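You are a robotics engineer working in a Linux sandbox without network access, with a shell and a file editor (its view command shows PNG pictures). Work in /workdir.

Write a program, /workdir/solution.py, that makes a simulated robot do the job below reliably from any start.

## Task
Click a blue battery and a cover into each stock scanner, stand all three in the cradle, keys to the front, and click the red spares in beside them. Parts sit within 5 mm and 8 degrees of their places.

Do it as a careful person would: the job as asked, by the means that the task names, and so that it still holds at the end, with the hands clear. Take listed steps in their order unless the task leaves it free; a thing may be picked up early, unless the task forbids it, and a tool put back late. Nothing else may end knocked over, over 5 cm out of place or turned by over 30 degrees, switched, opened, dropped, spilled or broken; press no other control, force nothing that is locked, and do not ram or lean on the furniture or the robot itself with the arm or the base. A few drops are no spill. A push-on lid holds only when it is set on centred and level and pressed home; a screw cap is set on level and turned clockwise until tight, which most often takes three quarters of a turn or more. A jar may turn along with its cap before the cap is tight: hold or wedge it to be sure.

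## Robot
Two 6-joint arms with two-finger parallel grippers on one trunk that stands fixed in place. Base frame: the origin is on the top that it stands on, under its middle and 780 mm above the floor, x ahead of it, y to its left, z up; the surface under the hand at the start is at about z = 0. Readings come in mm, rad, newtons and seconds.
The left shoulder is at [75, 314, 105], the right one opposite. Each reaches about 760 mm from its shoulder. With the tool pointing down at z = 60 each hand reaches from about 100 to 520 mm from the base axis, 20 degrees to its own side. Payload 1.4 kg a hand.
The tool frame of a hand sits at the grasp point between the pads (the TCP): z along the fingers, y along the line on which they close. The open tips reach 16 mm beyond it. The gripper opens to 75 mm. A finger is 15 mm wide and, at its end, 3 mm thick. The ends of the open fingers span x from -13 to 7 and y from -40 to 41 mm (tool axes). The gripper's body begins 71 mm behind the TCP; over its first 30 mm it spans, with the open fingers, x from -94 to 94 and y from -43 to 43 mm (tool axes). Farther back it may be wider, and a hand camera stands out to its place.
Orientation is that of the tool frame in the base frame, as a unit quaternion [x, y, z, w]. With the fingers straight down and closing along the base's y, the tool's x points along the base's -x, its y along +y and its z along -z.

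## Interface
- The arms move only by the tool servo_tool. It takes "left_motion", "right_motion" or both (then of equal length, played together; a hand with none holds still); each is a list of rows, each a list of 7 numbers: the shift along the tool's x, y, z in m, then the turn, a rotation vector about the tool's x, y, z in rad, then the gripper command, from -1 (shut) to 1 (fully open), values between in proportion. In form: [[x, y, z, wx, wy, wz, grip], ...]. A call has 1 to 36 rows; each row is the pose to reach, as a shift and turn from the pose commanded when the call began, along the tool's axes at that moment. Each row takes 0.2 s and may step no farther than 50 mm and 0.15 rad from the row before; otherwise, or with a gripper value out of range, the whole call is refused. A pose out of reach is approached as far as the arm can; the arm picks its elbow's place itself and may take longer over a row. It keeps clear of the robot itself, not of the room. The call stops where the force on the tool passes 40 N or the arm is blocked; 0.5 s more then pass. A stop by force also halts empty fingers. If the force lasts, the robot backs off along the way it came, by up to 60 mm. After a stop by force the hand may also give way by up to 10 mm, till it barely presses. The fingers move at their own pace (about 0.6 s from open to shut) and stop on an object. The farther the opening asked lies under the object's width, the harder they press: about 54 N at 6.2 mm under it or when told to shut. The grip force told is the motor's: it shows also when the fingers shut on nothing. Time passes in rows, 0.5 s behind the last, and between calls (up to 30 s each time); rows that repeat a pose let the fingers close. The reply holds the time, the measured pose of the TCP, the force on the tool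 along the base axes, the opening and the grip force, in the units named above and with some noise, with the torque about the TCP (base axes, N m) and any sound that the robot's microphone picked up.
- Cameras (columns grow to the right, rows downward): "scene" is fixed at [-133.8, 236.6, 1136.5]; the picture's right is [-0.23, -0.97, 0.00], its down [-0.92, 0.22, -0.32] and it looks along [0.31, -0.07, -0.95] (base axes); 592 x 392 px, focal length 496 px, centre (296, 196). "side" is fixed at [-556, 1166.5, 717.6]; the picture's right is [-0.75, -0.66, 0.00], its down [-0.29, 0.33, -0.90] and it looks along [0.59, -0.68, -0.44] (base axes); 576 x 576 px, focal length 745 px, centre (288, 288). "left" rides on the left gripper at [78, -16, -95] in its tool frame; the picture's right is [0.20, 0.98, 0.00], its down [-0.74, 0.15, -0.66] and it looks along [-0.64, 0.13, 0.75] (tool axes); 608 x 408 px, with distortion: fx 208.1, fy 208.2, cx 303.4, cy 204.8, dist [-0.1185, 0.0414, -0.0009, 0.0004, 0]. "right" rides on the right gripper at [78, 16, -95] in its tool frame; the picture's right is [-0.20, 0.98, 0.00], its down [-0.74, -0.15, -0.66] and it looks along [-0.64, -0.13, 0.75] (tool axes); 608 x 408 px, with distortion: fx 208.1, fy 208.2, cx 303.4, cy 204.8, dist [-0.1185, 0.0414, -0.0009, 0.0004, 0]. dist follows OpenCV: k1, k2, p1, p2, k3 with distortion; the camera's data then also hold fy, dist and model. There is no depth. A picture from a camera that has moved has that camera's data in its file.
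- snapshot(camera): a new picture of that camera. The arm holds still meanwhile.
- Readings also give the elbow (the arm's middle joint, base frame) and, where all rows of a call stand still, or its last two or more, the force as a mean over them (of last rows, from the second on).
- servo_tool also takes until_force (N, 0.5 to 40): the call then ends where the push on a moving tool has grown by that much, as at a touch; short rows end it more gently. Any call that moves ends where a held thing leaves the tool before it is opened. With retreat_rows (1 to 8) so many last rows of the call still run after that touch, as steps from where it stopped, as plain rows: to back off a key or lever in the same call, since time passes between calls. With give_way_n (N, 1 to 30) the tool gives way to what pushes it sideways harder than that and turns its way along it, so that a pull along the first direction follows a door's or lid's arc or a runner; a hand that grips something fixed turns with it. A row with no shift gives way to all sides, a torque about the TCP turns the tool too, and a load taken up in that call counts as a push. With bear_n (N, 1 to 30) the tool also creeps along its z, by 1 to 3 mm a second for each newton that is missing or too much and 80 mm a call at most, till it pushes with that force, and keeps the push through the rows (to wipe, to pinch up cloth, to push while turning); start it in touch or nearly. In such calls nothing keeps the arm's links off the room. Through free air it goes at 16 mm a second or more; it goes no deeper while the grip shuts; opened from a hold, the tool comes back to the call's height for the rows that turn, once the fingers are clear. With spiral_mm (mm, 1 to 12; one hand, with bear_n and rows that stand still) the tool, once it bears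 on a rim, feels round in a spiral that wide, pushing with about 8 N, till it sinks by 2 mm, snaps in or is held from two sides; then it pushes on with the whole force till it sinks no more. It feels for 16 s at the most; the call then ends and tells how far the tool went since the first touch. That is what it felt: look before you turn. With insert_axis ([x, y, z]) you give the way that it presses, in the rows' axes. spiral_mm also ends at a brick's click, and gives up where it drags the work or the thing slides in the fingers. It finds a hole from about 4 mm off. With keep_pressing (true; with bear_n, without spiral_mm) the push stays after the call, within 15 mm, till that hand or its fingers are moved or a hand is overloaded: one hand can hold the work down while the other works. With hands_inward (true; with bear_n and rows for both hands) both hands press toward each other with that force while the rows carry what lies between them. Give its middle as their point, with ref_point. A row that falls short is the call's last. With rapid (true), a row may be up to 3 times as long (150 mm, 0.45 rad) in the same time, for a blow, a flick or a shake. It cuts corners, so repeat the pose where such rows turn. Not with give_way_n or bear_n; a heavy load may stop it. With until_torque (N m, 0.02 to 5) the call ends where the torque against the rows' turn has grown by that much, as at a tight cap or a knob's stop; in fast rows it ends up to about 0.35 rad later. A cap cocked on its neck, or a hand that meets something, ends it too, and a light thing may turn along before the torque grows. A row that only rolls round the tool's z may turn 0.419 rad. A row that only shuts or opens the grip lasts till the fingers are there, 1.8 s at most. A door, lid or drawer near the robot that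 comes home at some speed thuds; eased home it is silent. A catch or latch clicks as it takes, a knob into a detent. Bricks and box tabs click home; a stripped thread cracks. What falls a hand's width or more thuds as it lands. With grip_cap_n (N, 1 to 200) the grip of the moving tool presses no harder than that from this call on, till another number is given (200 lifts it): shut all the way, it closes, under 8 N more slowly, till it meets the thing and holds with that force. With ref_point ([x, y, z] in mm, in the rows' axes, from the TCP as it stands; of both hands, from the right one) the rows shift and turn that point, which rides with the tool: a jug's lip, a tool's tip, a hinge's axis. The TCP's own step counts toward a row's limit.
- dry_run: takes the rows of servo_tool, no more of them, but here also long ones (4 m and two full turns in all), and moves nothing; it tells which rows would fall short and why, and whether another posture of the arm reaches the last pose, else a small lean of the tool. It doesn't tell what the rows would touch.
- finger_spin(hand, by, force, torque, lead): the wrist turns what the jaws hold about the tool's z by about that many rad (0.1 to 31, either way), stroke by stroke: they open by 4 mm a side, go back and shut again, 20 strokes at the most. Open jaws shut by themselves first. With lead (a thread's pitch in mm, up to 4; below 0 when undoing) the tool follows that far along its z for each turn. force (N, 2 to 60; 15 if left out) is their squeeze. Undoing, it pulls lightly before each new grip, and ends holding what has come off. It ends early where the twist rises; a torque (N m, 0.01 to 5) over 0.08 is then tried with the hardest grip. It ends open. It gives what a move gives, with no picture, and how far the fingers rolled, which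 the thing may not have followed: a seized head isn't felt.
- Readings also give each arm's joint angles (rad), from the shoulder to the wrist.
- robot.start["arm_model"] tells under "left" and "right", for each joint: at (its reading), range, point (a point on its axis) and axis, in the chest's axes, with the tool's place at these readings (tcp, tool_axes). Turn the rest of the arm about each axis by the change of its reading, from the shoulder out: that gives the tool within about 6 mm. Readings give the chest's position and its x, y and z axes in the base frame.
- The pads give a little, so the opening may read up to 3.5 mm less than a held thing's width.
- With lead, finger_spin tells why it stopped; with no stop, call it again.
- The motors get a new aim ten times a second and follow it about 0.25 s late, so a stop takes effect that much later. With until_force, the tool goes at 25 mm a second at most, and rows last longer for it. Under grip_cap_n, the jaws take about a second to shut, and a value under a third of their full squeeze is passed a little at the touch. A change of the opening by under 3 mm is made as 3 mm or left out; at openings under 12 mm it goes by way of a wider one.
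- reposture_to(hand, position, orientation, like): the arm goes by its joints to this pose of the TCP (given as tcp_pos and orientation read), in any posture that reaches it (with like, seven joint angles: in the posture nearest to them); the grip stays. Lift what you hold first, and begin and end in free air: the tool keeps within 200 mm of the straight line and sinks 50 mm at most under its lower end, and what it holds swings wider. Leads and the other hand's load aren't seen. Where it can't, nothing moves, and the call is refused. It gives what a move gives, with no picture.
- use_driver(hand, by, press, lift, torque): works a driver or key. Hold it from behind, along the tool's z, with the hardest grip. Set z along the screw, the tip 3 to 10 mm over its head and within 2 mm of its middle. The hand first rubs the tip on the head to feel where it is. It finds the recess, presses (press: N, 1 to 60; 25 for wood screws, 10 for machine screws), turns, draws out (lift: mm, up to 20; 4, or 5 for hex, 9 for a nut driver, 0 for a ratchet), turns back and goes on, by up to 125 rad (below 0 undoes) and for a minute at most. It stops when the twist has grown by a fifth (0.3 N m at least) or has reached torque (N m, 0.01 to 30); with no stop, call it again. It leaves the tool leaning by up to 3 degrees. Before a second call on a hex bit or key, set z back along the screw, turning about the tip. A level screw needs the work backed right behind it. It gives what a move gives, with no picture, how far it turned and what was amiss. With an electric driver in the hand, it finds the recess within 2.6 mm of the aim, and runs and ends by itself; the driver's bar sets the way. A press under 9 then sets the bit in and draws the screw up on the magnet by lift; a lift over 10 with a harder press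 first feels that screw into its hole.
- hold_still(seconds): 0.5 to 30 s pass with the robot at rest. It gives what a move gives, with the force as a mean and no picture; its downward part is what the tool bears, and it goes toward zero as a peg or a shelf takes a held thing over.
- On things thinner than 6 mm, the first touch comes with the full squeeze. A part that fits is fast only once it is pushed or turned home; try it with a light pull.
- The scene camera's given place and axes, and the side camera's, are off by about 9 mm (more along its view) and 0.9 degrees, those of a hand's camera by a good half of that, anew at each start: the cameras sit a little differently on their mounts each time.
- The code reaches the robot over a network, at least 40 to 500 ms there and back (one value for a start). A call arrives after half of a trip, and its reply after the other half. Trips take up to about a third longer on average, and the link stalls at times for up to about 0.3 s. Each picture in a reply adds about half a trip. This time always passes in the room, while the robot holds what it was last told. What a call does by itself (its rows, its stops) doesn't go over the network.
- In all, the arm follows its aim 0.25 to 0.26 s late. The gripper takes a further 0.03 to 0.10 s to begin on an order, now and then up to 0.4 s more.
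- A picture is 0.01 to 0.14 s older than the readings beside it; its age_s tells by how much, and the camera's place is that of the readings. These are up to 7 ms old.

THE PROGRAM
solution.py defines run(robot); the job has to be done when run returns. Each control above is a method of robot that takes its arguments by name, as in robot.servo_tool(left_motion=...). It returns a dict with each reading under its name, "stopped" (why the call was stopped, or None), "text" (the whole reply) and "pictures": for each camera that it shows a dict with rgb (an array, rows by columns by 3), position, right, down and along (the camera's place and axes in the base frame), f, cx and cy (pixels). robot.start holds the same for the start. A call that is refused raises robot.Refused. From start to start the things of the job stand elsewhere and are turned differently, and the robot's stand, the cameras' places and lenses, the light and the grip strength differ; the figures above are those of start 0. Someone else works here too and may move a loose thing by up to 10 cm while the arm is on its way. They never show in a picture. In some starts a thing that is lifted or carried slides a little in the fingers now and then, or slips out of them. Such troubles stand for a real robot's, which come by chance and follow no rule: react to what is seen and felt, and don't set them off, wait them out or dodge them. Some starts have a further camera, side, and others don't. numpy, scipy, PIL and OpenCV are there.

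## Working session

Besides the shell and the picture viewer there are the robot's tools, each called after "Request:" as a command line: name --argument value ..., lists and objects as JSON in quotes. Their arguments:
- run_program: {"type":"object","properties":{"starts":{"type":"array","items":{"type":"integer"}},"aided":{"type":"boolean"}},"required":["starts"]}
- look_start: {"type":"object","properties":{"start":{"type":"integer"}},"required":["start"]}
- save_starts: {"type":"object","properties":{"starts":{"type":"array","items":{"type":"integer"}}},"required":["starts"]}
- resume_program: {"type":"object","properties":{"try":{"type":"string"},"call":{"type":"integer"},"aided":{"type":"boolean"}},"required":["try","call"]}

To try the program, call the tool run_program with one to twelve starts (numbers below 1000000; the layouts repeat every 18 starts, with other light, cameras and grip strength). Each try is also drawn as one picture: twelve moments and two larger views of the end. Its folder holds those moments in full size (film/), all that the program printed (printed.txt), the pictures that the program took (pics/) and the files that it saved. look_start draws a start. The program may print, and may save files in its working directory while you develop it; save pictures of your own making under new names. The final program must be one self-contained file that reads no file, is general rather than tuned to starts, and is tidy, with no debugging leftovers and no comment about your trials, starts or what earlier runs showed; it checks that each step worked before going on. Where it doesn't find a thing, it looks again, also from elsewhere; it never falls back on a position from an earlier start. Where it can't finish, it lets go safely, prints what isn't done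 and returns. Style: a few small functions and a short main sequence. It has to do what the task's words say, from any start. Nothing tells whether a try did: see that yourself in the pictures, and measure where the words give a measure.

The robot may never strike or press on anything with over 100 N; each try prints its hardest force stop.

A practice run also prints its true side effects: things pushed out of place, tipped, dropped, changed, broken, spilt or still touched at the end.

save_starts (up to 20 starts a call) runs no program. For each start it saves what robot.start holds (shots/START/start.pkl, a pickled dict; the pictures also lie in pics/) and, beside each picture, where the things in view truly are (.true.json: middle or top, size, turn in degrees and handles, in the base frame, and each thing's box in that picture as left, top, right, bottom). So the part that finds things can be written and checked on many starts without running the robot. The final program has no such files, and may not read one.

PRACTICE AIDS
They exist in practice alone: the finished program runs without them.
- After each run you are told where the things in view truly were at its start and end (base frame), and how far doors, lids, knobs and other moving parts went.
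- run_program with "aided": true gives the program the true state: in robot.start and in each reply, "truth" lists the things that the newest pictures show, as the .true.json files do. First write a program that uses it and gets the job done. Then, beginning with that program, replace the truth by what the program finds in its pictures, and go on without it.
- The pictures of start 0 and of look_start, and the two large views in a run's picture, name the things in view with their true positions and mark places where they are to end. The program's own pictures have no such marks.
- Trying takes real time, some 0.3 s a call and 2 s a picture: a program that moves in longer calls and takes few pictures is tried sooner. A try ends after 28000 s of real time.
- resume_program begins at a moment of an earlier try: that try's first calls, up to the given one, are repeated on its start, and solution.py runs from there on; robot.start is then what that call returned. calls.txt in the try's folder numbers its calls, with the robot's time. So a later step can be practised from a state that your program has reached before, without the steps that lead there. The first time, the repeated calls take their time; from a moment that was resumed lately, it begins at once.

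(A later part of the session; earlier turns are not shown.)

View /workdir/pics/lefts.png

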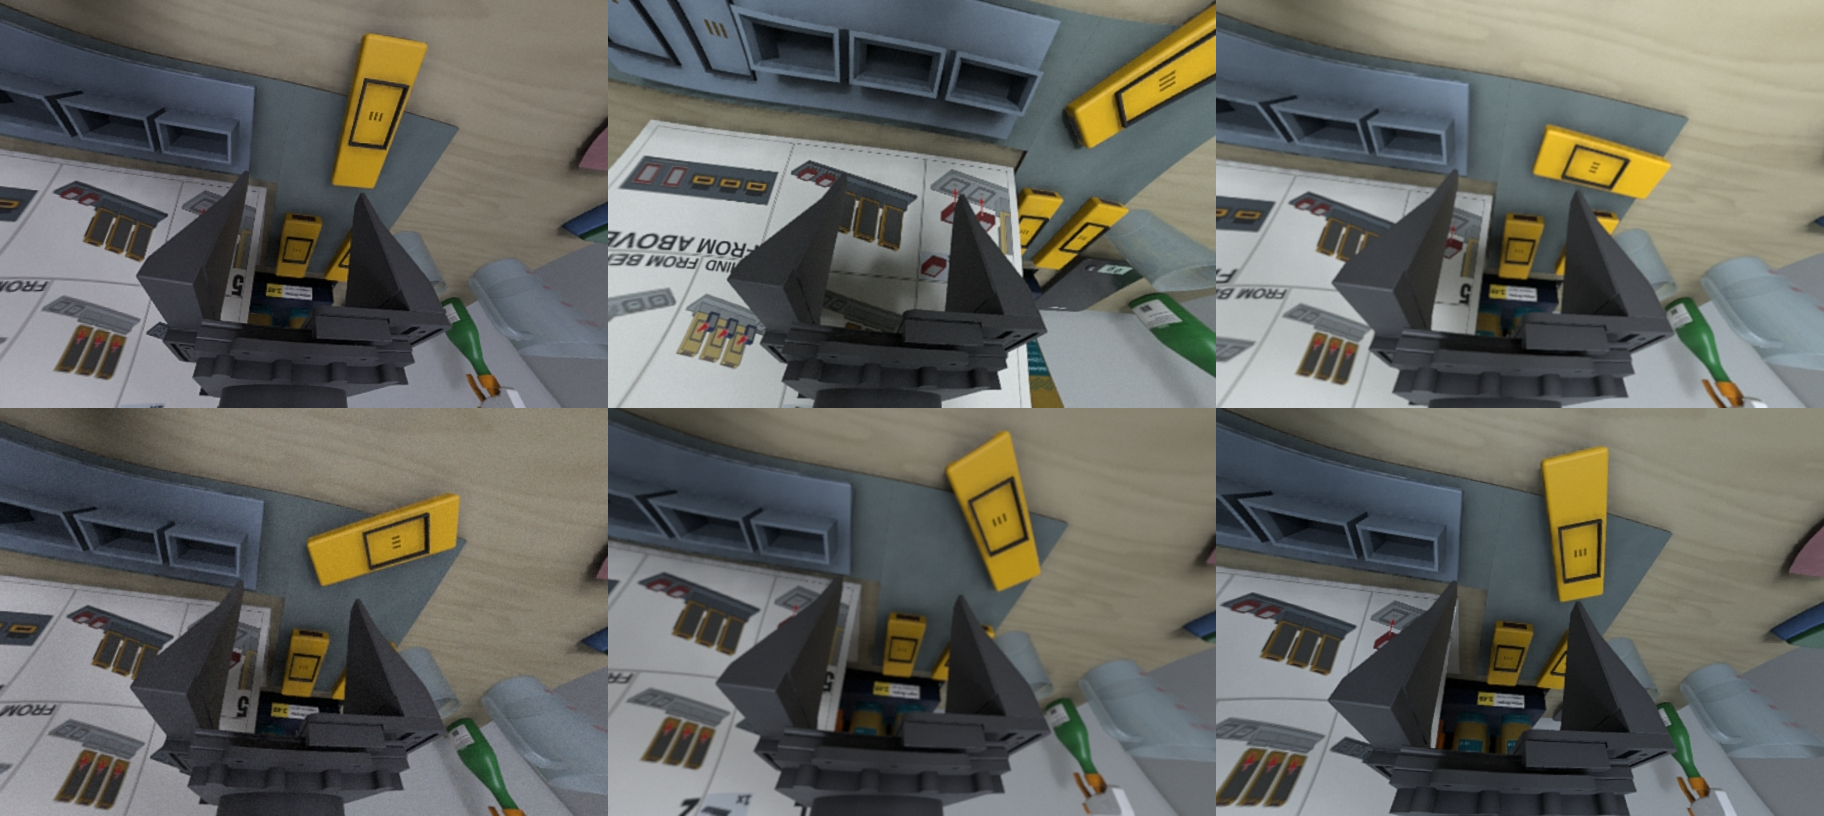

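View /workdir/pics/leaf.png

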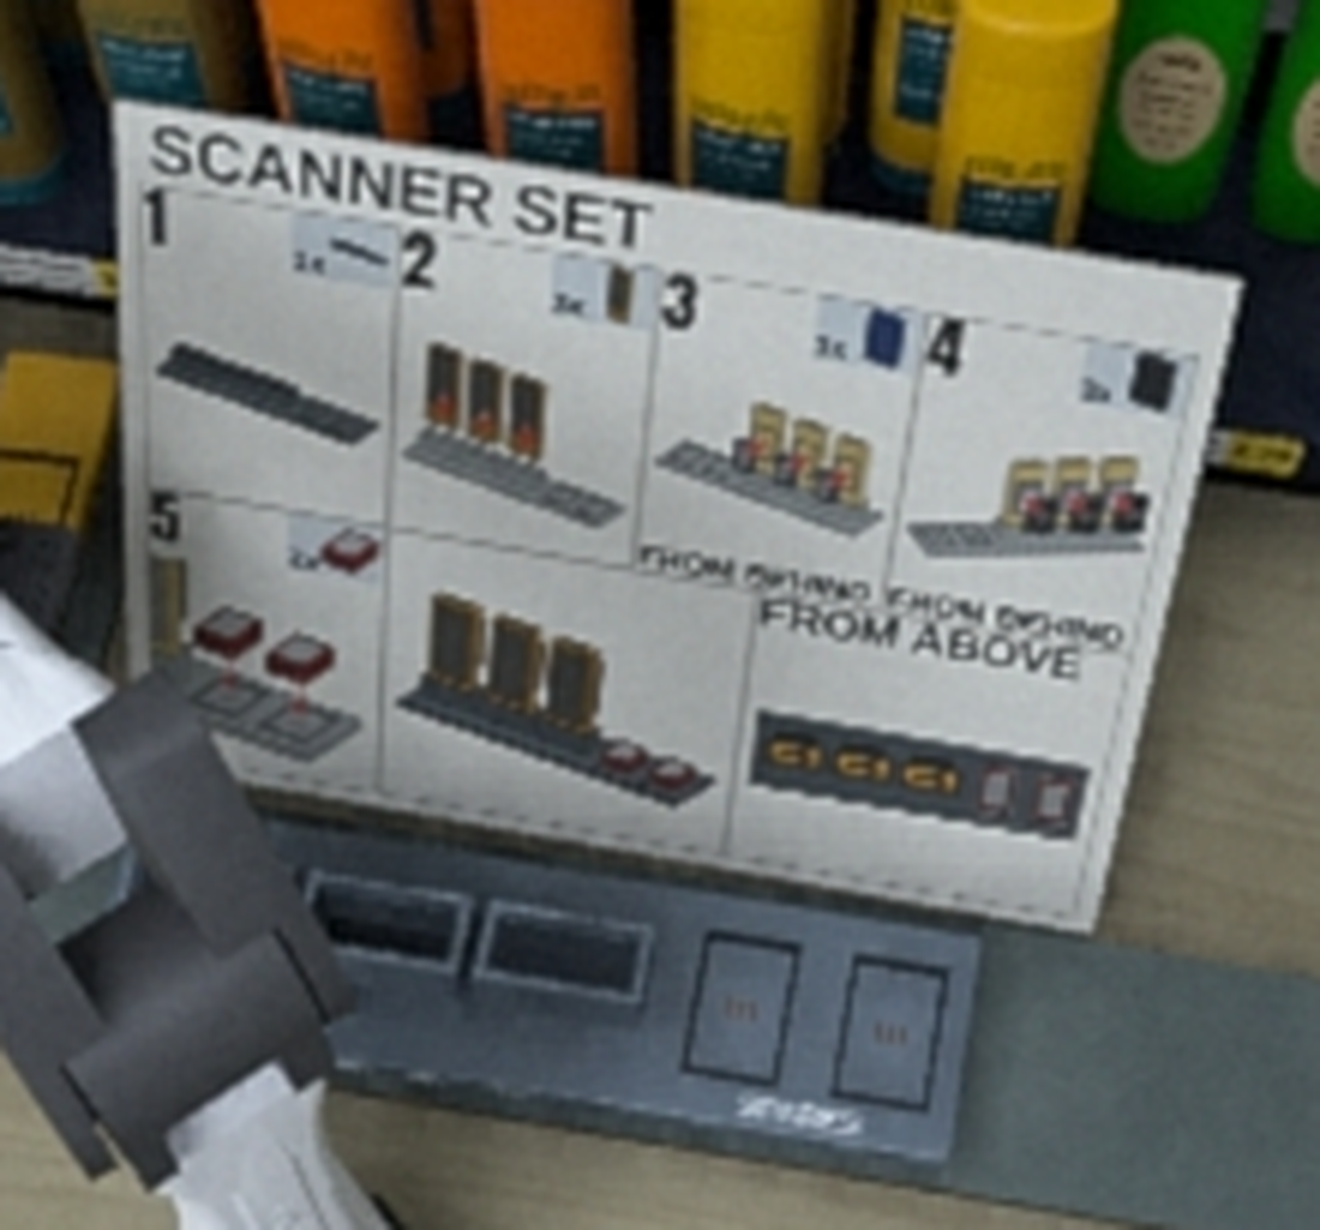

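View /workdir/runs/002_start1/pics/000_scene.png

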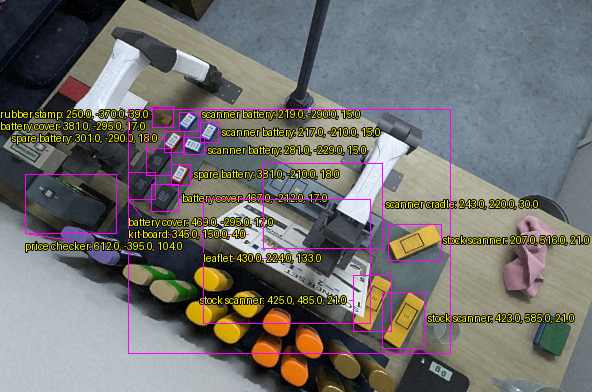

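```bash
mkdir -p /workdir/dev && cd /workdir/dev && cat > lib0.py <<'E'
import pickle
import numpy as np
from scipy.spatial.transform import Rotation as Rot
from scipy.optimize import least_squares

def pose(R, p):
    T = np.eye(4); T[:3, :3] = R; T[:3, 3] = p
    return T
def rotv(v): return Rot.from_rotvec(v).as_matrix()
def logR(R): return Rot.from_matrix(R).as_rotvec()
def inv(T): return pose(T[:3, :3].T, -T[:3, :3].T @ T[:3, 3])
DOWN = np.diag([-1., 1, -1])
def down(p, yaw=0, tilt=0, side=0):
    r = np.radians
    return pose(rotv([0, 0, r(yaw)]) @ rotv([0, -r(tilt), 0]) @ rotv([r(side), 0, 0]) @ DOWN, p)
J = [0, 1, 3, 4, 5, 6]
class Chain:
    def __init__(s, start, hand):
        m = start['arm_model'][hand]
        s.at = np.array(m['at'])[J]; s.rng = np.array(m['range'])[J]
        c = np.array(start['chest position'])
        s.pt = np.array(m['point'])[J] + c
        s.ax = np.array(m['axis'])[J]; s.ax /= np.linalg.norm(s.ax, axis=1)[:, None]
        s.T0 = pose(Rot.from_matrix(np.array(m['tool_axes']).T).as_matrix(), np.array(m['tcp']) + c)
    def fk(s, q):
        T = np.eye(4)
        for a, p, d in zip(s.ax, s.pt, q - s.at):
            R = rotv(a * d); T = T @ pose(R, p - R @ p)
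        return T @ s.T0
    def ik(s, T, q0):
        def f(q):
            F = s.fk(q); return np.r_[F[:3, 3] - T[:3, 3], 200 * logR(F[:3, :3] @ T[:3, :3].T)]
        r = least_squares(f, np.clip(q0, s.rng[:, 0] + 1e-4, s.rng[:, 1] - 1e-4), bounds=s.rng.T)
        return r.x, np.linalg.norm(r.fun)
def read(r, hand):
    return pose(Rot.from_quat(r[hand + '_orientation']).as_matrix(), r[hand + '_tcp_pos'])
LOG = []
class Arm:
    def __init__(s, robot, hand):
        s.robot, s.hand = robot, hand
        s.r = robot.start
        s.cmd = read(s.r, hand); s.grip = 1.
    def rows(s, T, step=35, turn=.12):
        D = inv(s.cmd) @ T; w = logR(D[:3, :3])
        n = int(max(1, np.ceil(np.linalg.norm(D[:3, 3]) / step), np.ceil(np.linalg.norm(w) / turn)))
        return [list(np.r_[D[:3, 3] / 1000 * k / n, w * k / n, s.grip]) for k in range(1, n + 1)]
    def go(s, T, grip=None, step=35, turn=.12, hold=1, **kw):
        if grip is not None: s.grip = grip
        rows = s.rows(T, step, turn); rows += rows[-1:] * hold
        s.r = s.robot.servo_tool(**{s.hand + '_motion': [[float(x) for x in r] for r in rows]}, **kw)
        s.cmd = T.copy()
        M = read(s.r, s.hand)
        print(s.hand, 't', s.r['time_s'], 'cmd', T[:3, 3].round(1), 'err', (M[:3, 3] - T[:3, 3]).round(1), np.degrees(logR(M[:3, :3] @ T[:3, :3].T)).round(1), 'F', s.r[s.hand + '_ft_force'], 'w', s.r[s.hand + '_width'], s.r['stopped'], list(s.r.get('pictures', {})))
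        LOG.append(dict(kind='go', hand=s.hand, cmd=T.copy(), r=dict(s.r)))
        return s.r
    def snap(s, cam=None):
        r = s.robot.snapshot(camera=cam or s.hand)
        LOG.append(dict(kind='snap', hand=s.hand, cmd=s.cmd.copy(), r=dict(r)))
        return r
def save(robot):
    pickle.dump(dict(start=dict(robot.start), log=LOG), open('log.pkl', 'wb'))
E
cat > e1.py <<'E'
def run(robot):
    L, R = Arm(robot, 'left'), Arm(robot, 'right')
    try:
        r = R.go(down([380, -200, 140])); print(r['text']); print(r.keys())
        r = R.snap(); print(r['text'])
        for p, yaw, tilt in [((430, -200, 110), 0, 0), ((330, -200, 110), 0, 0), ((260, -200, 110), 0, 0), ((217, -160, 70), 0, 0), ((381, -160, 70), 0, 0), ((467, -162, 70), 0, 0), ((300, -100, 130), 40, 0), ((240, 0, 130), 60, 0), ((240, 60, 130), 90, 0), ((240, 130, 110), 90, 10)]:
            R.go(down(p, yaw, tilt)); R.snap()
        R.go(down((300, -200, 140)))
        for p, yaw, tilt in [((204, 570, 90), 0, 0), ((370, 585, 110), 20, 0), ((280, 540, 150), 20, 0), ((260, 400, 140), 0, 0), ((260, 270, 140), 0, 0), ((260, 160, 120), 0, 0), ((260, 160, 150), -20, 20), ((300, 200, 200), 0, 30), ((300, 330, 200), 0, 30), ((240, 100, 140), -60, 0), ((240, 0, 140), -90, 0)]:
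            L.go(down(p, yaw, tilt)); L.snap()
    finally:
        save(robot)
E
cat lib0.py e1.py > ../solution.py
```

```text
(no output)
```

Request:
run_program --starts '[0]' --aided true

```text
start 0: the program ran to its end; ended at 41 s after 45 calls; force stops 0; side effects: none; picture: runs/003_start0/film.png
truly, at the start (base frame, mm): stock scanner middle [425.0, 535.0, 21.0], turned -88.0 degrees; stock scanner middle [423.0, 635.0, 21.0], turned -93.0 degrees; stock scanner middle [204.0, 570.0, 21.0], turned -84.0 degrees; scanner battery middle [217.0, -160.0, 15.0], turned -87.0 degrees; scanner battery middle [219.0, -240.0, 15.0], turned -94.0 degrees; scanner battery middle [291.0, -174.0, 15.0], turned 49.0 degrees; spare battery middle [301.0, -240.0, 18.0], turned -92.0 degrees; spare battery middle [381.0, -160.0, 18.0], turned -85.0 degrees; battery cover middle [381.0, -245.0, 17.0], turned -90.0 degrees; battery cover middle [467.0, -162.0, 17.0], turned -90.0 degrees; battery cover middle [469.0, -245.0, 17.0], turned -90.0 degrees; rubber stamp middle [250.0, -320.0, 39.0], turned -90.0 degrees; price checker middle [612.0, -345.0, 104.0], turned -90.0 degrees; block of goods-in forms middle [265.0, -460.0, 5.0], turned -90.0 degrees; scanner cradle middle [243.0, 270.0, 30.0], turned -90.0 degrees; ticket printer switch middle [525.0, -524.0, 103.0], slid to 0.0 (shut 0.0, open 14.0)
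truly, at the end (base frame, mm): stock scanner middle [425.0, 535.0, 21.0], turned -88.0 degrees; stock scanner middle [423.0, 635.0, 21.0], turned -93.0 degrees; stock scanner middle [204.0, 570.0, 21.0], turned -84.0 degrees; scanner battery middle [217.0, -160.0, 15.0], turned -87.0 degrees; scanner battery middle [219.0, -240.0, 15.0], turned -94.0 degrees; scanner battery middle [291.0, -174.0, 15.0], turned 49.0 degrees; spare battery middle [301.0, -240.0, 18.0], turned -92.0 degrees; spare battery middle [381.0, -160.0, 18.0], turned -85.0 degrees; battery cover middle [381.0, -245.0, 17.0], turned -90.0 degrees; battery cover middle [467.0, -162.0, 17.0], turned -90.0 degrees; battery cover middle [469.0, -245.0, 17.0], turned -90.0 degrees; rubber stamp middle [250.0, -320.0, 39.0], turned -90.0 degrees; kit board middle [345.0, 200.0, 4.0], turned -90.0 degrees; block of goods-in forms middle [265.0, -460.0, 5.0], turned -90.0 degrees; scanner cradle middle [243.0, 270.0, 30.0], turned -90.0 degrees; leaflet middle [419.0, 267.0, 133.0], turned -89.0 degrees
truly, parts that move: ticket printer switch slides from 0 (shut) to 14 (open) mm: 0 at the start, 0 to 0 on the way, 0 at the end; price checker switch slides from 0 (shut) to 14 (open) mm: 0 at the start, 0 to 0 on the way, 0 at the end; kitchen scale tare button slides from 0 (shut) to 2 (open) mm: -0 at the start, -0 to -0 on the way, -0 at the end; flip lid turns from 0 (shut) to 165 (open) degrees: 0 at the start, 0 to 0 on the way, 0 at the end
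'right_elbow', "right joints allow a turn about the tool's z of", 'chest position', 'chest axes', 'truth', 'pictures'])
taken
right t 2.7 cmd [ 430. -200.  110.] err [0.2 1.1 1.6] [ 0.3  0.1 -0.2] F [-2.2, 0.0, -0.8] w 75.0 None []
right t 4.2 cmd [ 330. -200.  110.] err [ 0.5  0.5 -0.4] [0.3 0.2 0. ] F [0.7, 0.3, 0.3] w 75.0 None []
right t 5.5 cmd [ 260. -200.  110.] err [-0.1  0.7 -0.1] [0.3 0.2 0.1] F [0.8, 0.6, 0.0] w 75.0 None []
right t 7.0 cmd [ 217. -160.   70.] err [-0.5  0.7  0.4] [0.3 0.2 0.1] F [0.5, 0.7, 0.5] w 75.0 None []
right t 8.9 cmd [ 381. -160.   70.] err [0.1 1.  0.7] [ 0.3  0.  -0.2] F [-0.6, 0.0, 0.1] w 75.0 None []
right t 10.4 cmd [ 467. -162.   70.] err [0.1 0.4 0.7] [ 0.3  0.  -0.2] F [-1.6, -0.3, -0.8] w 75.0 None []
right t 12.5 cmd [ 300. -100.  130.] err [-0.2 -0.2  0.5] [ 0.  0. -0.] F [-1.5, -1.1, -1.3] w 75.0 None []
right t 14.2 cmd [240.   0. 130.] err [ 0.3  0.1 -0.2] [ 0.3 -0.1  0. ] F [-0.6, -1.2, -0.5] w 75.0 None []
right t 15.7 cmd [240.  60. 130.] err [ -0.3 -19.3  -1.9] [ 0.4 -0.2 -8.8] F [-0.1, -2.1, -0.4] w 75.0 None []
right t 17.2 cmd [240. 130. 110.] err [ 10.6 -21.3   0.2] [ 0.3 -0.1 -8.7] F [-0.8, -2.9, -0.2] w 75.0 None []
right t 20.9 cmd [ 300. -200.  140.] err [-41.7 -25.6  -4.3] [ 0.5 -0.2 -8.7] F [-0.3, 0.9, 0.5] w 75.0 None []
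left t 22.2 cmd [204. 570.  90.] err [-0.8 -0.1  1.1] [ 0.2  0.  -0.1] F [1.4, 1.0, 0.6] w 75.0 None []
left t 23.9 cmd [370. 585. 110.] err [-12.   -3.3  -2. ] [ 0.5 -0.6 -1.8] F [-2.8, -1.3, -1.5] w 75.0 None []
left t 25.8 cmd [280. 540. 150.] err [-12.9  -1.2  -3.9] [ 0.3 -0.4 -1.5] F [-1.5, -1.4, -0.4] w 75.0 None []
left t 27.7 cmd [260. 400. 140.] err [-16.1   0.5  -4.2] [ 0.1 -0.5 -1.4] F [1.1, 0.0, 0.5] w 75.0 None []
left t 29.4 cmd [260. 270. 140.] err [-19.4  -0.8  -4.6] [-0.1 -0.5 -1.4] F [0.1, -0.6, -0.2] w 75.0 None []
left t 31.1 cmd [260. 160. 120.] err [-24.    0.2  -4.5] [ 0.  -0.2 -1.3] F [-0.3, -0.9, -0.3] w 75.0 None []
left t 33.0 cmd [260. 160. 150.] err [-23.6   0.3  -5.5] [ 0.1  0.2 -1.1] F [-0.6, 0.2, -0.4] w 75.0 None []
left t 34.7 cmd [300. 200. 200.] err [-22.4  -1.3  -5.8] [ 0.3 -0.5 -1.7] F [0.2, 0.6, -0.7] w 75.0 None []
left t 36.4 cmd [300. 330. 200.] err [-19.5   0.   -4.7] [ 0.6 -0.5 -1.4] F [-0.5, 0.9, -0.2] w 75.0 None []
left t 39.3 cmd [240. 100. 140.] err [-22.9   1.2  -5.5] [ 0.4 -0.5 -1.4] F [-0.5, 0.3, -0.1] w 75.0 None []
left t 41.1 cmd [240.   0. 140.] err [-26.6   1.4  -7.1] [ 0.2 -0.5 -1.1] F [0.2, 0.1, -0.6] w 75.0 None []
```

```bash
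cd /workdir/runs/003_start0; ls . pics film | head -90; head -c 2500 printed.txt; head -20 calls.txt
```

```text
.:
calls.txt
film
film.png
log.pkl
pics
printed.txt
solution.py

film:
00_0s.png
01_5s.png
02_5s.png
03_13s.png
04_21s.png
05_21s.png
06_26s.png
07_26s.png
08_31s.png
09_36s.png
10_36s.png
11_41s.png

pics:
000_left.json
000_left.png
000_right.json
000_right.png
000_scene.json
000_scene.png
000_side.json
000_side.png
002_right.json
002_right.png
004_right.json
004_right.png
006_right.json
006_right.png
009_right.json
009_right.png
011_right.json
011_right.png
013_right.json
013_right.png
015_right.json
015_right.png
018_right.json
018_right.png
020_right.json
020_right.png
022_right.json
022_right.png
024_right.json
024_right.png
028_left.json
028_left.png
030_left.json
030_left.png
032_left.json
032_left.png
035_left.json
035_left.png
037_left.json
037_left.png
040_left.json
040_left.png
042_left.json
042_left.png
044_left.json
044_left.png
047_left.json
047_left.png
049_left.json
049_left.png
051_left.json
051_left.png
right t 1.4 cmd [ 380. -200.  140.] err [ 1.3 -0.4  0.7] [ 0.3 -0.1  0.1] F [0.4, -0.3, -0.1] w 75.0 None []
time_s: 1.4
left_tcp_pos: [228.1, 503.2, 134.7]
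left_orientation: [-0.002, 1.0, 0.005, -0.001]
left_ft_force: [0.6, 0.8, 1.2]
left_torque: [0.0, -0.01, -0.01]
left_width: 75.0
left_grip_force: 0.0
left_joint angles: [-0.759, 0.077, 0.0, 1.709, 1.351, 1.58, -0.756]
left_elbow: [89.0, 327.9, 368.1]
right_tcp_pos: [381.3, -200.4, 140.7]
right_orientation: [-0.001, 1.0, 0.003, 0.001]
right_ft_force: [0.4, -0.3, -0.1]
right_torque: [0.05, 0.0, -0.02]
right_width: 75.0
right_grip_force: 0.0
right_joint angles: [0.264, 0.422, 0.0, 1.25, 1.468, 1.566, 0.262]
right_elbow: [184.0, -266.9, 345.9]
right joints allow a turn about the tool's z of: [1.745, -2.443]
chest position: [0.0, 0.0, 105.1]
chest axes: [[1.0, 0.0, 0.0], [0.0, 1.0, 0.0], [0.0, 0.0, 1.0]]
dict_keys(['stopped', 'text', 'time_s', 'left_tcp_pos', 'left_orientation', 'left_ft_force', 'left_torque', 'left_width', 'left_grip_force', 'left_joint angles', 'left_elbow', 'right_tcp_pos', 'right_orientation', 'right_ft_force', 'right_torque', 'right_width', 'right_grip_force', 'right_joint angles', 'right_elbow', "right joints allow a turn about the tool's z of", 'chest position', 'chest axes', 'truth', 'pictures'])
taken
right t 2.7 cmd [ 430. -200.  110.] err [0.2 1.1 1.6] [ 0.3  0.1 -0.2] F [-2.2, 0.0, -0.8] w 75.0 None []
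right t 4.2 cmd [ 330. -200.  110.] err [ 0.5  0.5 -0.4] [0.3 0.2 0. ] F [0.7, 0.3, 0.3] w 75.0 None []
right t 5.5 cmd [ 260. -200.  110.] err [-0.1  0.7 -0.1] [0.3 0.2 0.1] F [0.8, 0.6, 0.0] w 75.0 None []
right t 7.0 cmd [ 217. -160.   70.] err [-0.5  0.7  0.4] [0.3 0.2 0.1] F [0.5, 0.7, 0.5] w 75.0 None []
right t 8.9 cmd [ 381. -160.   70.] err [0.1 1.  0.7] [ 0.3  0.  -0.2] F [-0.6, 0.0, 0.1] w 75.0 None []
right t 10.4 cmd [ 467. -162.   70.] err [0.1 0.4 0.7] [ 0.3  0.  -0.2] F [-1.6, -0.3, -0.8] w 75.0 None []
right t 12.5 cmd [ 300. -100.  130.] err [-0.2 -0.2  0.5] [ 0.  0. -0.] F [-1.5, -1.1, -1.3] w 75.0 None []
right t 14.2 cmd [240.   0. 130.] err [ 0.3  0.1 -0.2] [ 0.3 -0.1  0. ] F [-0.6, -1.2, -0.5] w 75.0 None []
right t 15.7 cmd [240.  60. 130.] err [ -0.3 -19.3  -1.9] [ 0.4 -0.2 -8.8] F [-0.1, -2.1, -0.4] w 75.0 None []
right t 17.2 cmd [240. 130. 110.] err [ 10.6 -21.3   0.2] [ 0.3 -0.1 -8.7] F [-0.8, -2.9, -0.2] w 75.0 None []
right t 20.9 cmd [ 300. -200.  140.] err [-41.7 -25.6  -4.3] [ 0.5 -0.2 -8.7] F [-0.3, 0.9, 0.5] w 75.0 None []
left t 22.2 cmd [204. 51 1.4 s servo_tool
2 1.5 s snapshot
3 2.7 s servo_tool
4 2.8 s snapshot
5 4.2 s servo_tool
6 4.3 s snapshot
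7 5.5 s servo_tool
8 5.6 s snapshot
9 7.0 s servo_tool
10 7.1 s snapshot
11 8.9 s servo_tool
12 9.0 s snapshot
13 10.4 s servo_tool
14 10.5 s snapshot
15 12.5 s servo_tool
16 12.6 s snapshot
17 14.2 s servo_tool
18 14.3 s snapshot
19 15.7 s servo_tool
20 15.8 s snapshot
```

View /workdir/runs/003_start0/film.png

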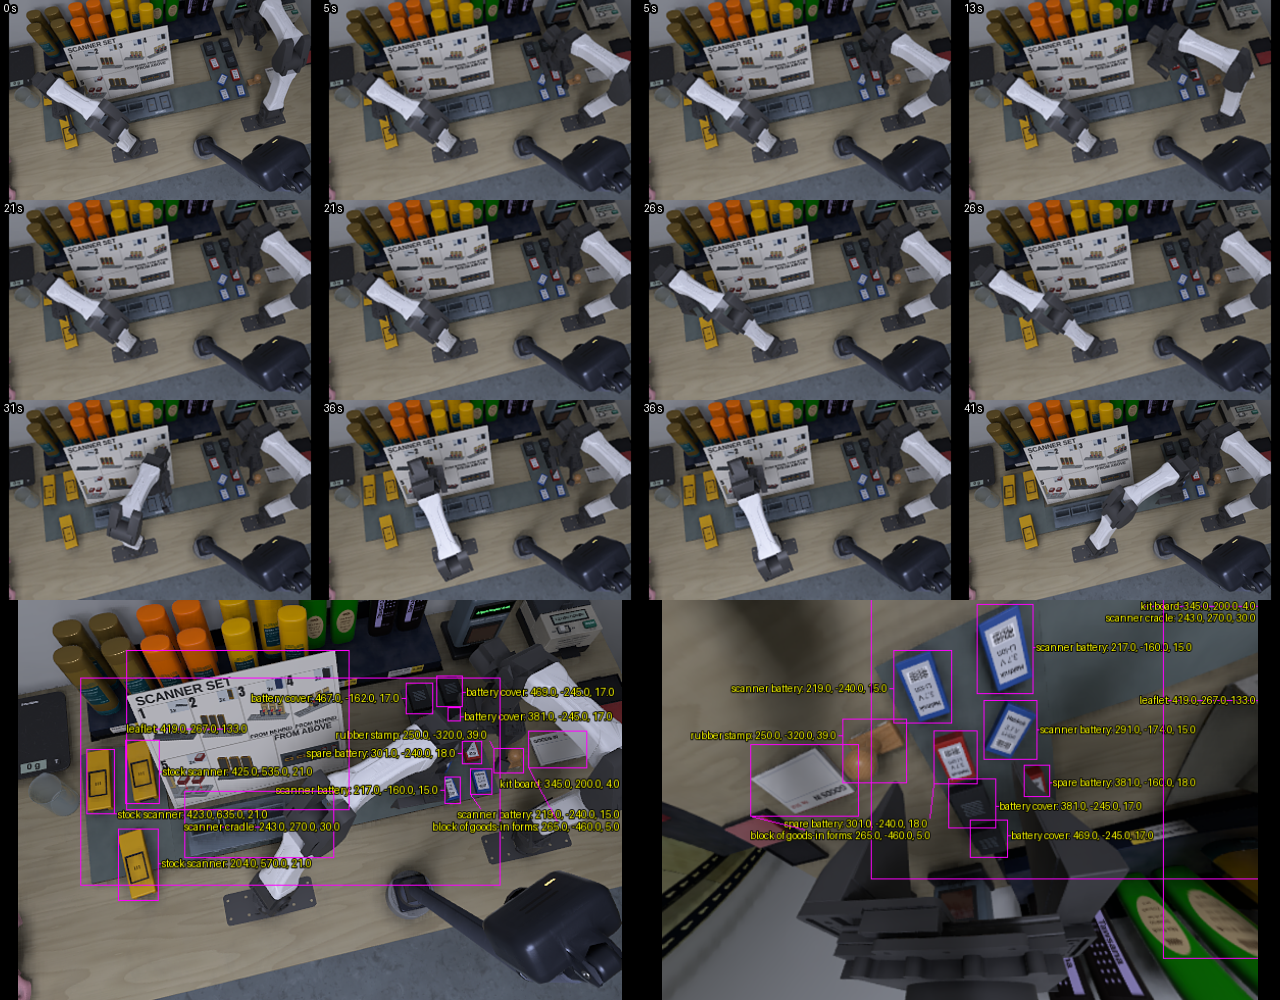

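```bash
cd /workdir/runs/003_start0; python3 - <<'E'
import pickle
d=pickle.load(open('log.pkl','rb'))
for e in d['log']:
    t=e['r']['text']
    extra=[l for l in t.split('\n') if not l.startswith(('time_s','left_','right_','chest','taken'))]
    if e['kind']=='go': print(e['hand'],e['cmd'][:3,3],e['r'][e['hand']+'_joint angles'],extra)
print(d['log'][1]['r'].keys())
from PIL import Image
import glob
fs=sorted(glob.glob('pics/0*_right.png'))[1:]
def sheet(fs,out,cols=3):
    ims=[Image.open(f) for f in fs]; w,h=ims[0].size
    W=Image.new('RGB',(w*cols,h*((len(ims)+cols-1)//cols)))
    for j,i in enumerate(ims): W.paste(i,((j%cols)*w,(j//cols)*h))
    W.save(out)
sheet(fs,'/workdir/pics/a.png')
sheet(sorted(glob.glob('pics/0*_left.png'))[1:],'/workdir/pics/b.png')
E
```

```text
right [ 380. -200.  140.] [0.264, 0.422, 0.0, 1.25, 1.468, 1.566, 0.262] ["right joints allow a turn about the tool's z of: [1.745, -2.443]"]
right [ 430. -200.  110.] [0.237, 0.634, 0.0, 1.042, 1.466, 1.566, 0.241] ["right joints allow a turn about the tool's z of: [1.745, -2.269]"]
right [ 330. -200.  110.] [0.305, 0.225, 0.0, 1.637, 1.283, 1.566, 0.305] ["right joints allow a turn about the tool's z of: [1.745, -2.443]"]
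right [ 260. -200.  110.] [0.387, -0.026, 0.0, 1.911, 1.258, 1.564, 0.386] ["right joints allow a turn about the tool's z of: [1.745, -2.618]"]
right [ 217. -160.   70.] [0.607, -0.077, 0.0, 2.117, 1.103, 1.564, 0.606] ["right joints allow a turn about the tool's z of: [1.396, -2.967]"]
right [ 381. -160.   70.] [0.367, 0.473, 0.0, 1.454, 1.211, 1.566, 0.37] ["right joints allow a turn about the tool's z of: [1.745, -2.443]"]
right [ 467. -162.   70.] [0.297, 0.869, 0.0, 0.801, 1.471, 1.566, 0.3] ["right joints allow a turn about the tool's z of: [1.745, -2.443]"]
right [ 300. -100.  130.] [0.695, 0.325, 0.0, 1.424, 1.393, 1.571, -0.003] ["right joints allow a turn about the tool's z of: [2.094, -2.094]"]
right [240.   0. 130.] [1.031, 0.48, 0.0, 1.206, 1.449, 1.567, -0.016] ["right joints allow a turn about the tool's z of: [2.094, -2.094]"]
right [240.  60. 130.] [1.119, 0.642, 0.0, 0.958, 1.532, 1.573, -0.297] ['right hand out of reach, approached as far as the arm can: row 4 (row 4: joint 4 at its end (1 is at the shoulder); short by 8.0 mm and 0.052 rad)', "right joints allow a turn about the tool's z of: [2.443, -1.745]"]
right [240. 130. 110.] [1.143, 0.785, 0.0, 0.773, 1.408, 1.524, -0.271] ["right joints allow a turn about the tool's z of: [2.443, -1.745]"]
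right [ 300. -200.  140.] [0.269, -0.086, 0.0, 1.866, 1.354, 1.564, 0.421] ["right joints allow a turn about the tool's z of: [1.745, -2.618]"]
left [204. 570.  90.] [-0.963, 0.22, 0.0, 1.716, 1.203, 1.573, -0.963] ["left joints allow a turn about the tool's z of: [1.047, -3.142]"]
left [370. 585. 110.] [-0.717, 0.75, 0.0, 0.857, 1.52, 1.569, -0.398] ['left hand out of reach, approached as far as the arm can: row 5 (row 5: joint 4 at its end (1 is at the shoulder); short by 13.0 mm and 0.017 rad)', "left joints allow a turn about the tool's z of: [1.571, -2.443]"]
left [280. 540. 150.] [-0.794, 0.318, 0.0, 1.37, 1.445, 1.569, -0.471] ["left joints allow a turn about the tool's z of: [1.571, -2.618]"]
left [260. 400. 140.] [-0.412, -0.096, 0.0, 1.873, 1.358, 1.569, -0.436] ["left joints allow a turn about the tool's z of: [1.571, -2.618]"]
left [260. 270. 140.] [0.141, -0.18, 0.0, 1.946, 1.367, 1.569, 0.117] ["left joints allow a turn about the tool's z of: [2.269, -2.094]"]
left [260. 160. 120.] [0.571, -0.044, 0.0, 1.906, 1.278, 1.571, 0.546] ["left joints allow a turn about the tool's z of: [2.793, -1.571]"]
left [260. 160. 150.] [0.691, -0.323, 0.0, 2.012, 1.122, 1.681, 0.305] ["left joints allow a turn about the tool's z of: [2.618, -1.745]"]
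left [300. 200. 200.] [0.534, -0.372, 0.0, 1.883, 1.157, 1.822, 0.44] ["left joints allow a turn about the tool's z of: [2.793, -1.571]"]
left [300. 330. 200.] [-0.168, -0.466, 0.0, 1.937, 1.143, 1.484, -0.171] ["left joints allow a turn about the tool's z of: [2.094, -2.443]"]
left [240. 100. 140.] [0.932, 0.094, 0.0, 1.689, 1.358, 1.581, -0.138] ["left joints allow a turn about the tool's z of: [1.92, -2.269]"]
left [240.   0. 140.] [1.155, 0.401, 0.0, 1.309, 1.428, 1.58, -0.436] ["left joints allow a turn about the tool's z of: [1.571, -2.618]"]
dict_keys(['stopped', 'text', 'taken', 'truth', 'pictures'])
```

View /workdir/pics/a.png

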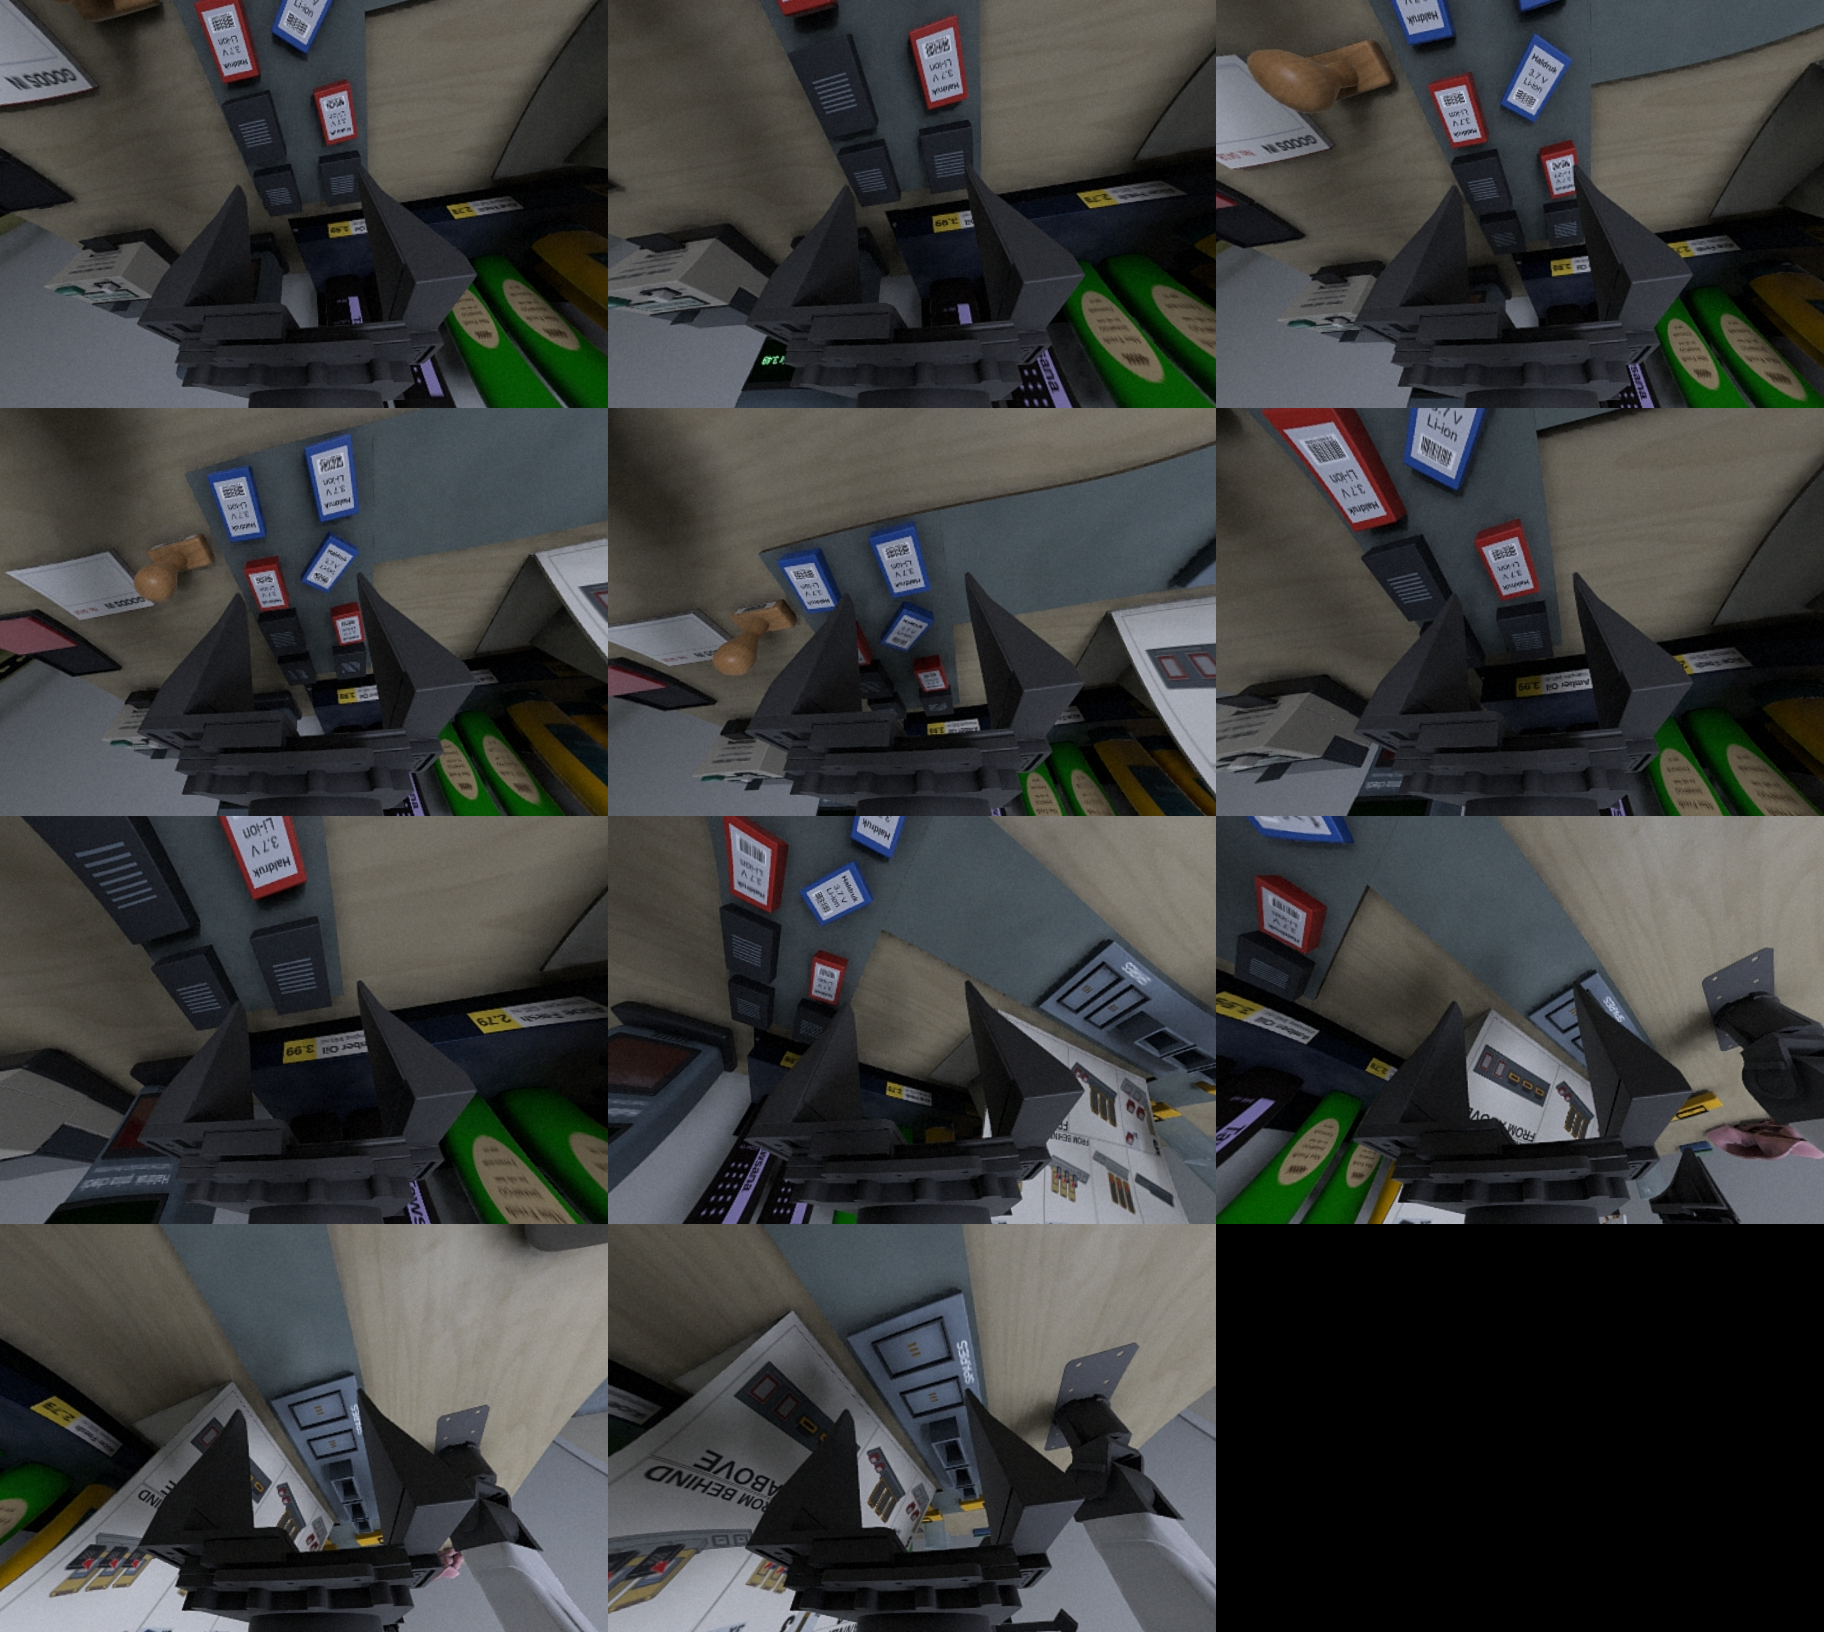

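View /workdir/pics/b.png

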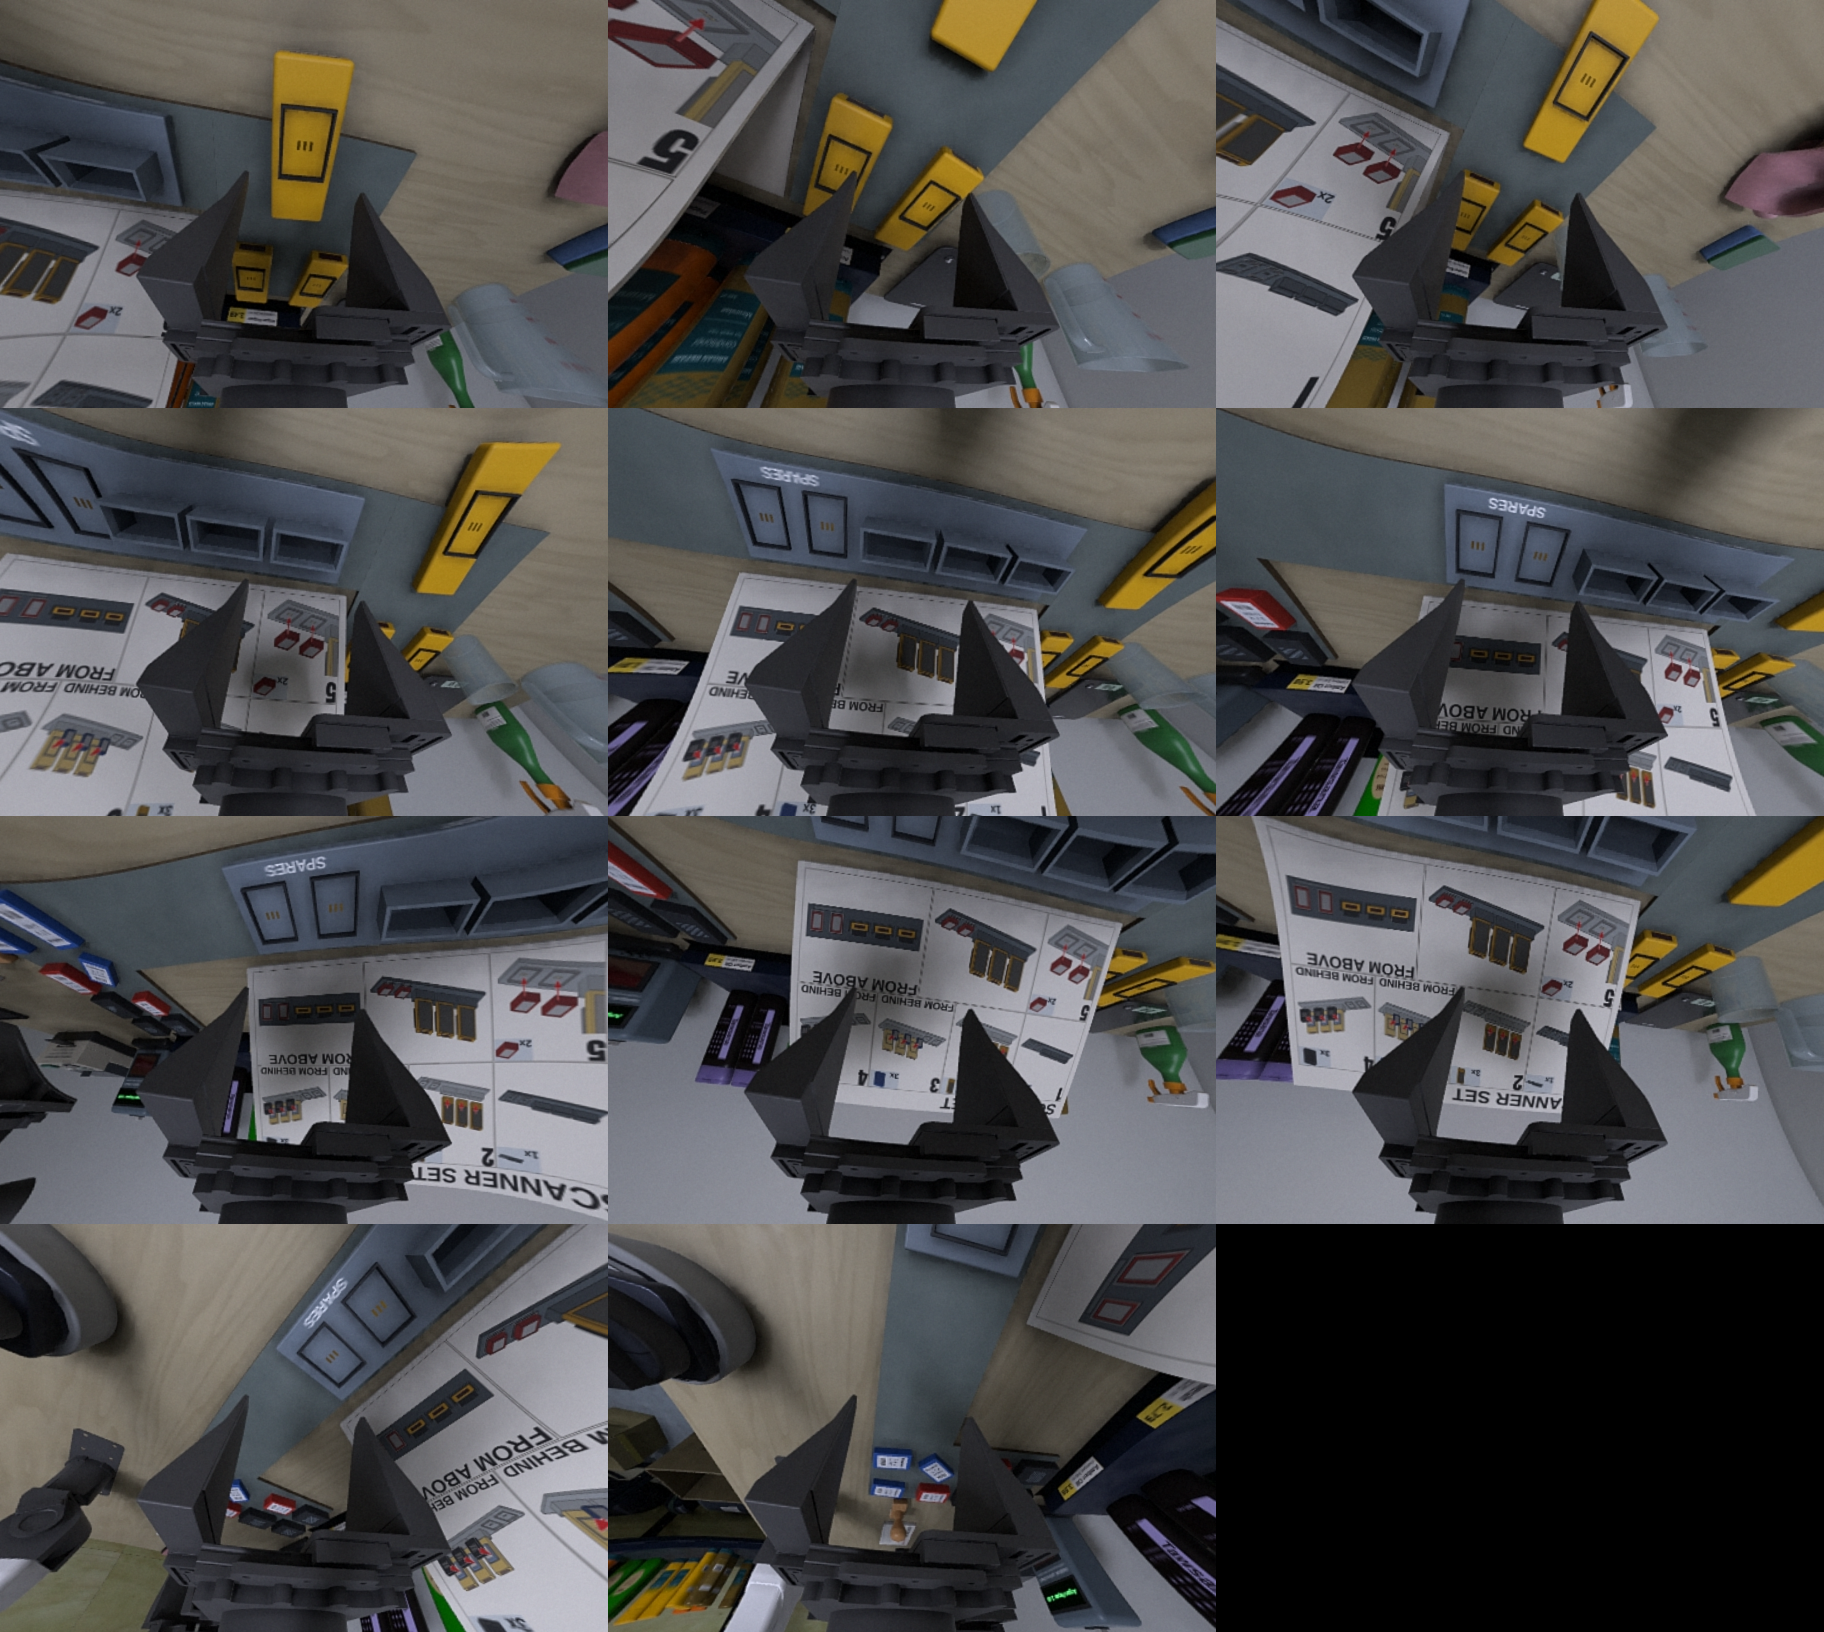

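```bash
cd /workdir/runs/003_start0; python3 - <<'E'
from PIL import Image
def crop(f,box,s): 
    im=Image.open(f).crop(box); return im.resize((im.width*s,im.height*s),Image.BICUBIC)
W=Image.new('RGB',(1800,1300))
W.paste(crop('pics/028_left.png',(220,40,380,320),4),(0,0))
W.paste(crop('pics/015_right.png',(50,0,340,220),4).point(lambda v:min(255,v*2)),(640,0))
W.paste(crop('pics/042_left.png',(220,30,608,170),3),(640,880))
W.save('/workdir/pics/a.png')
E
```

```text
(no output)
```

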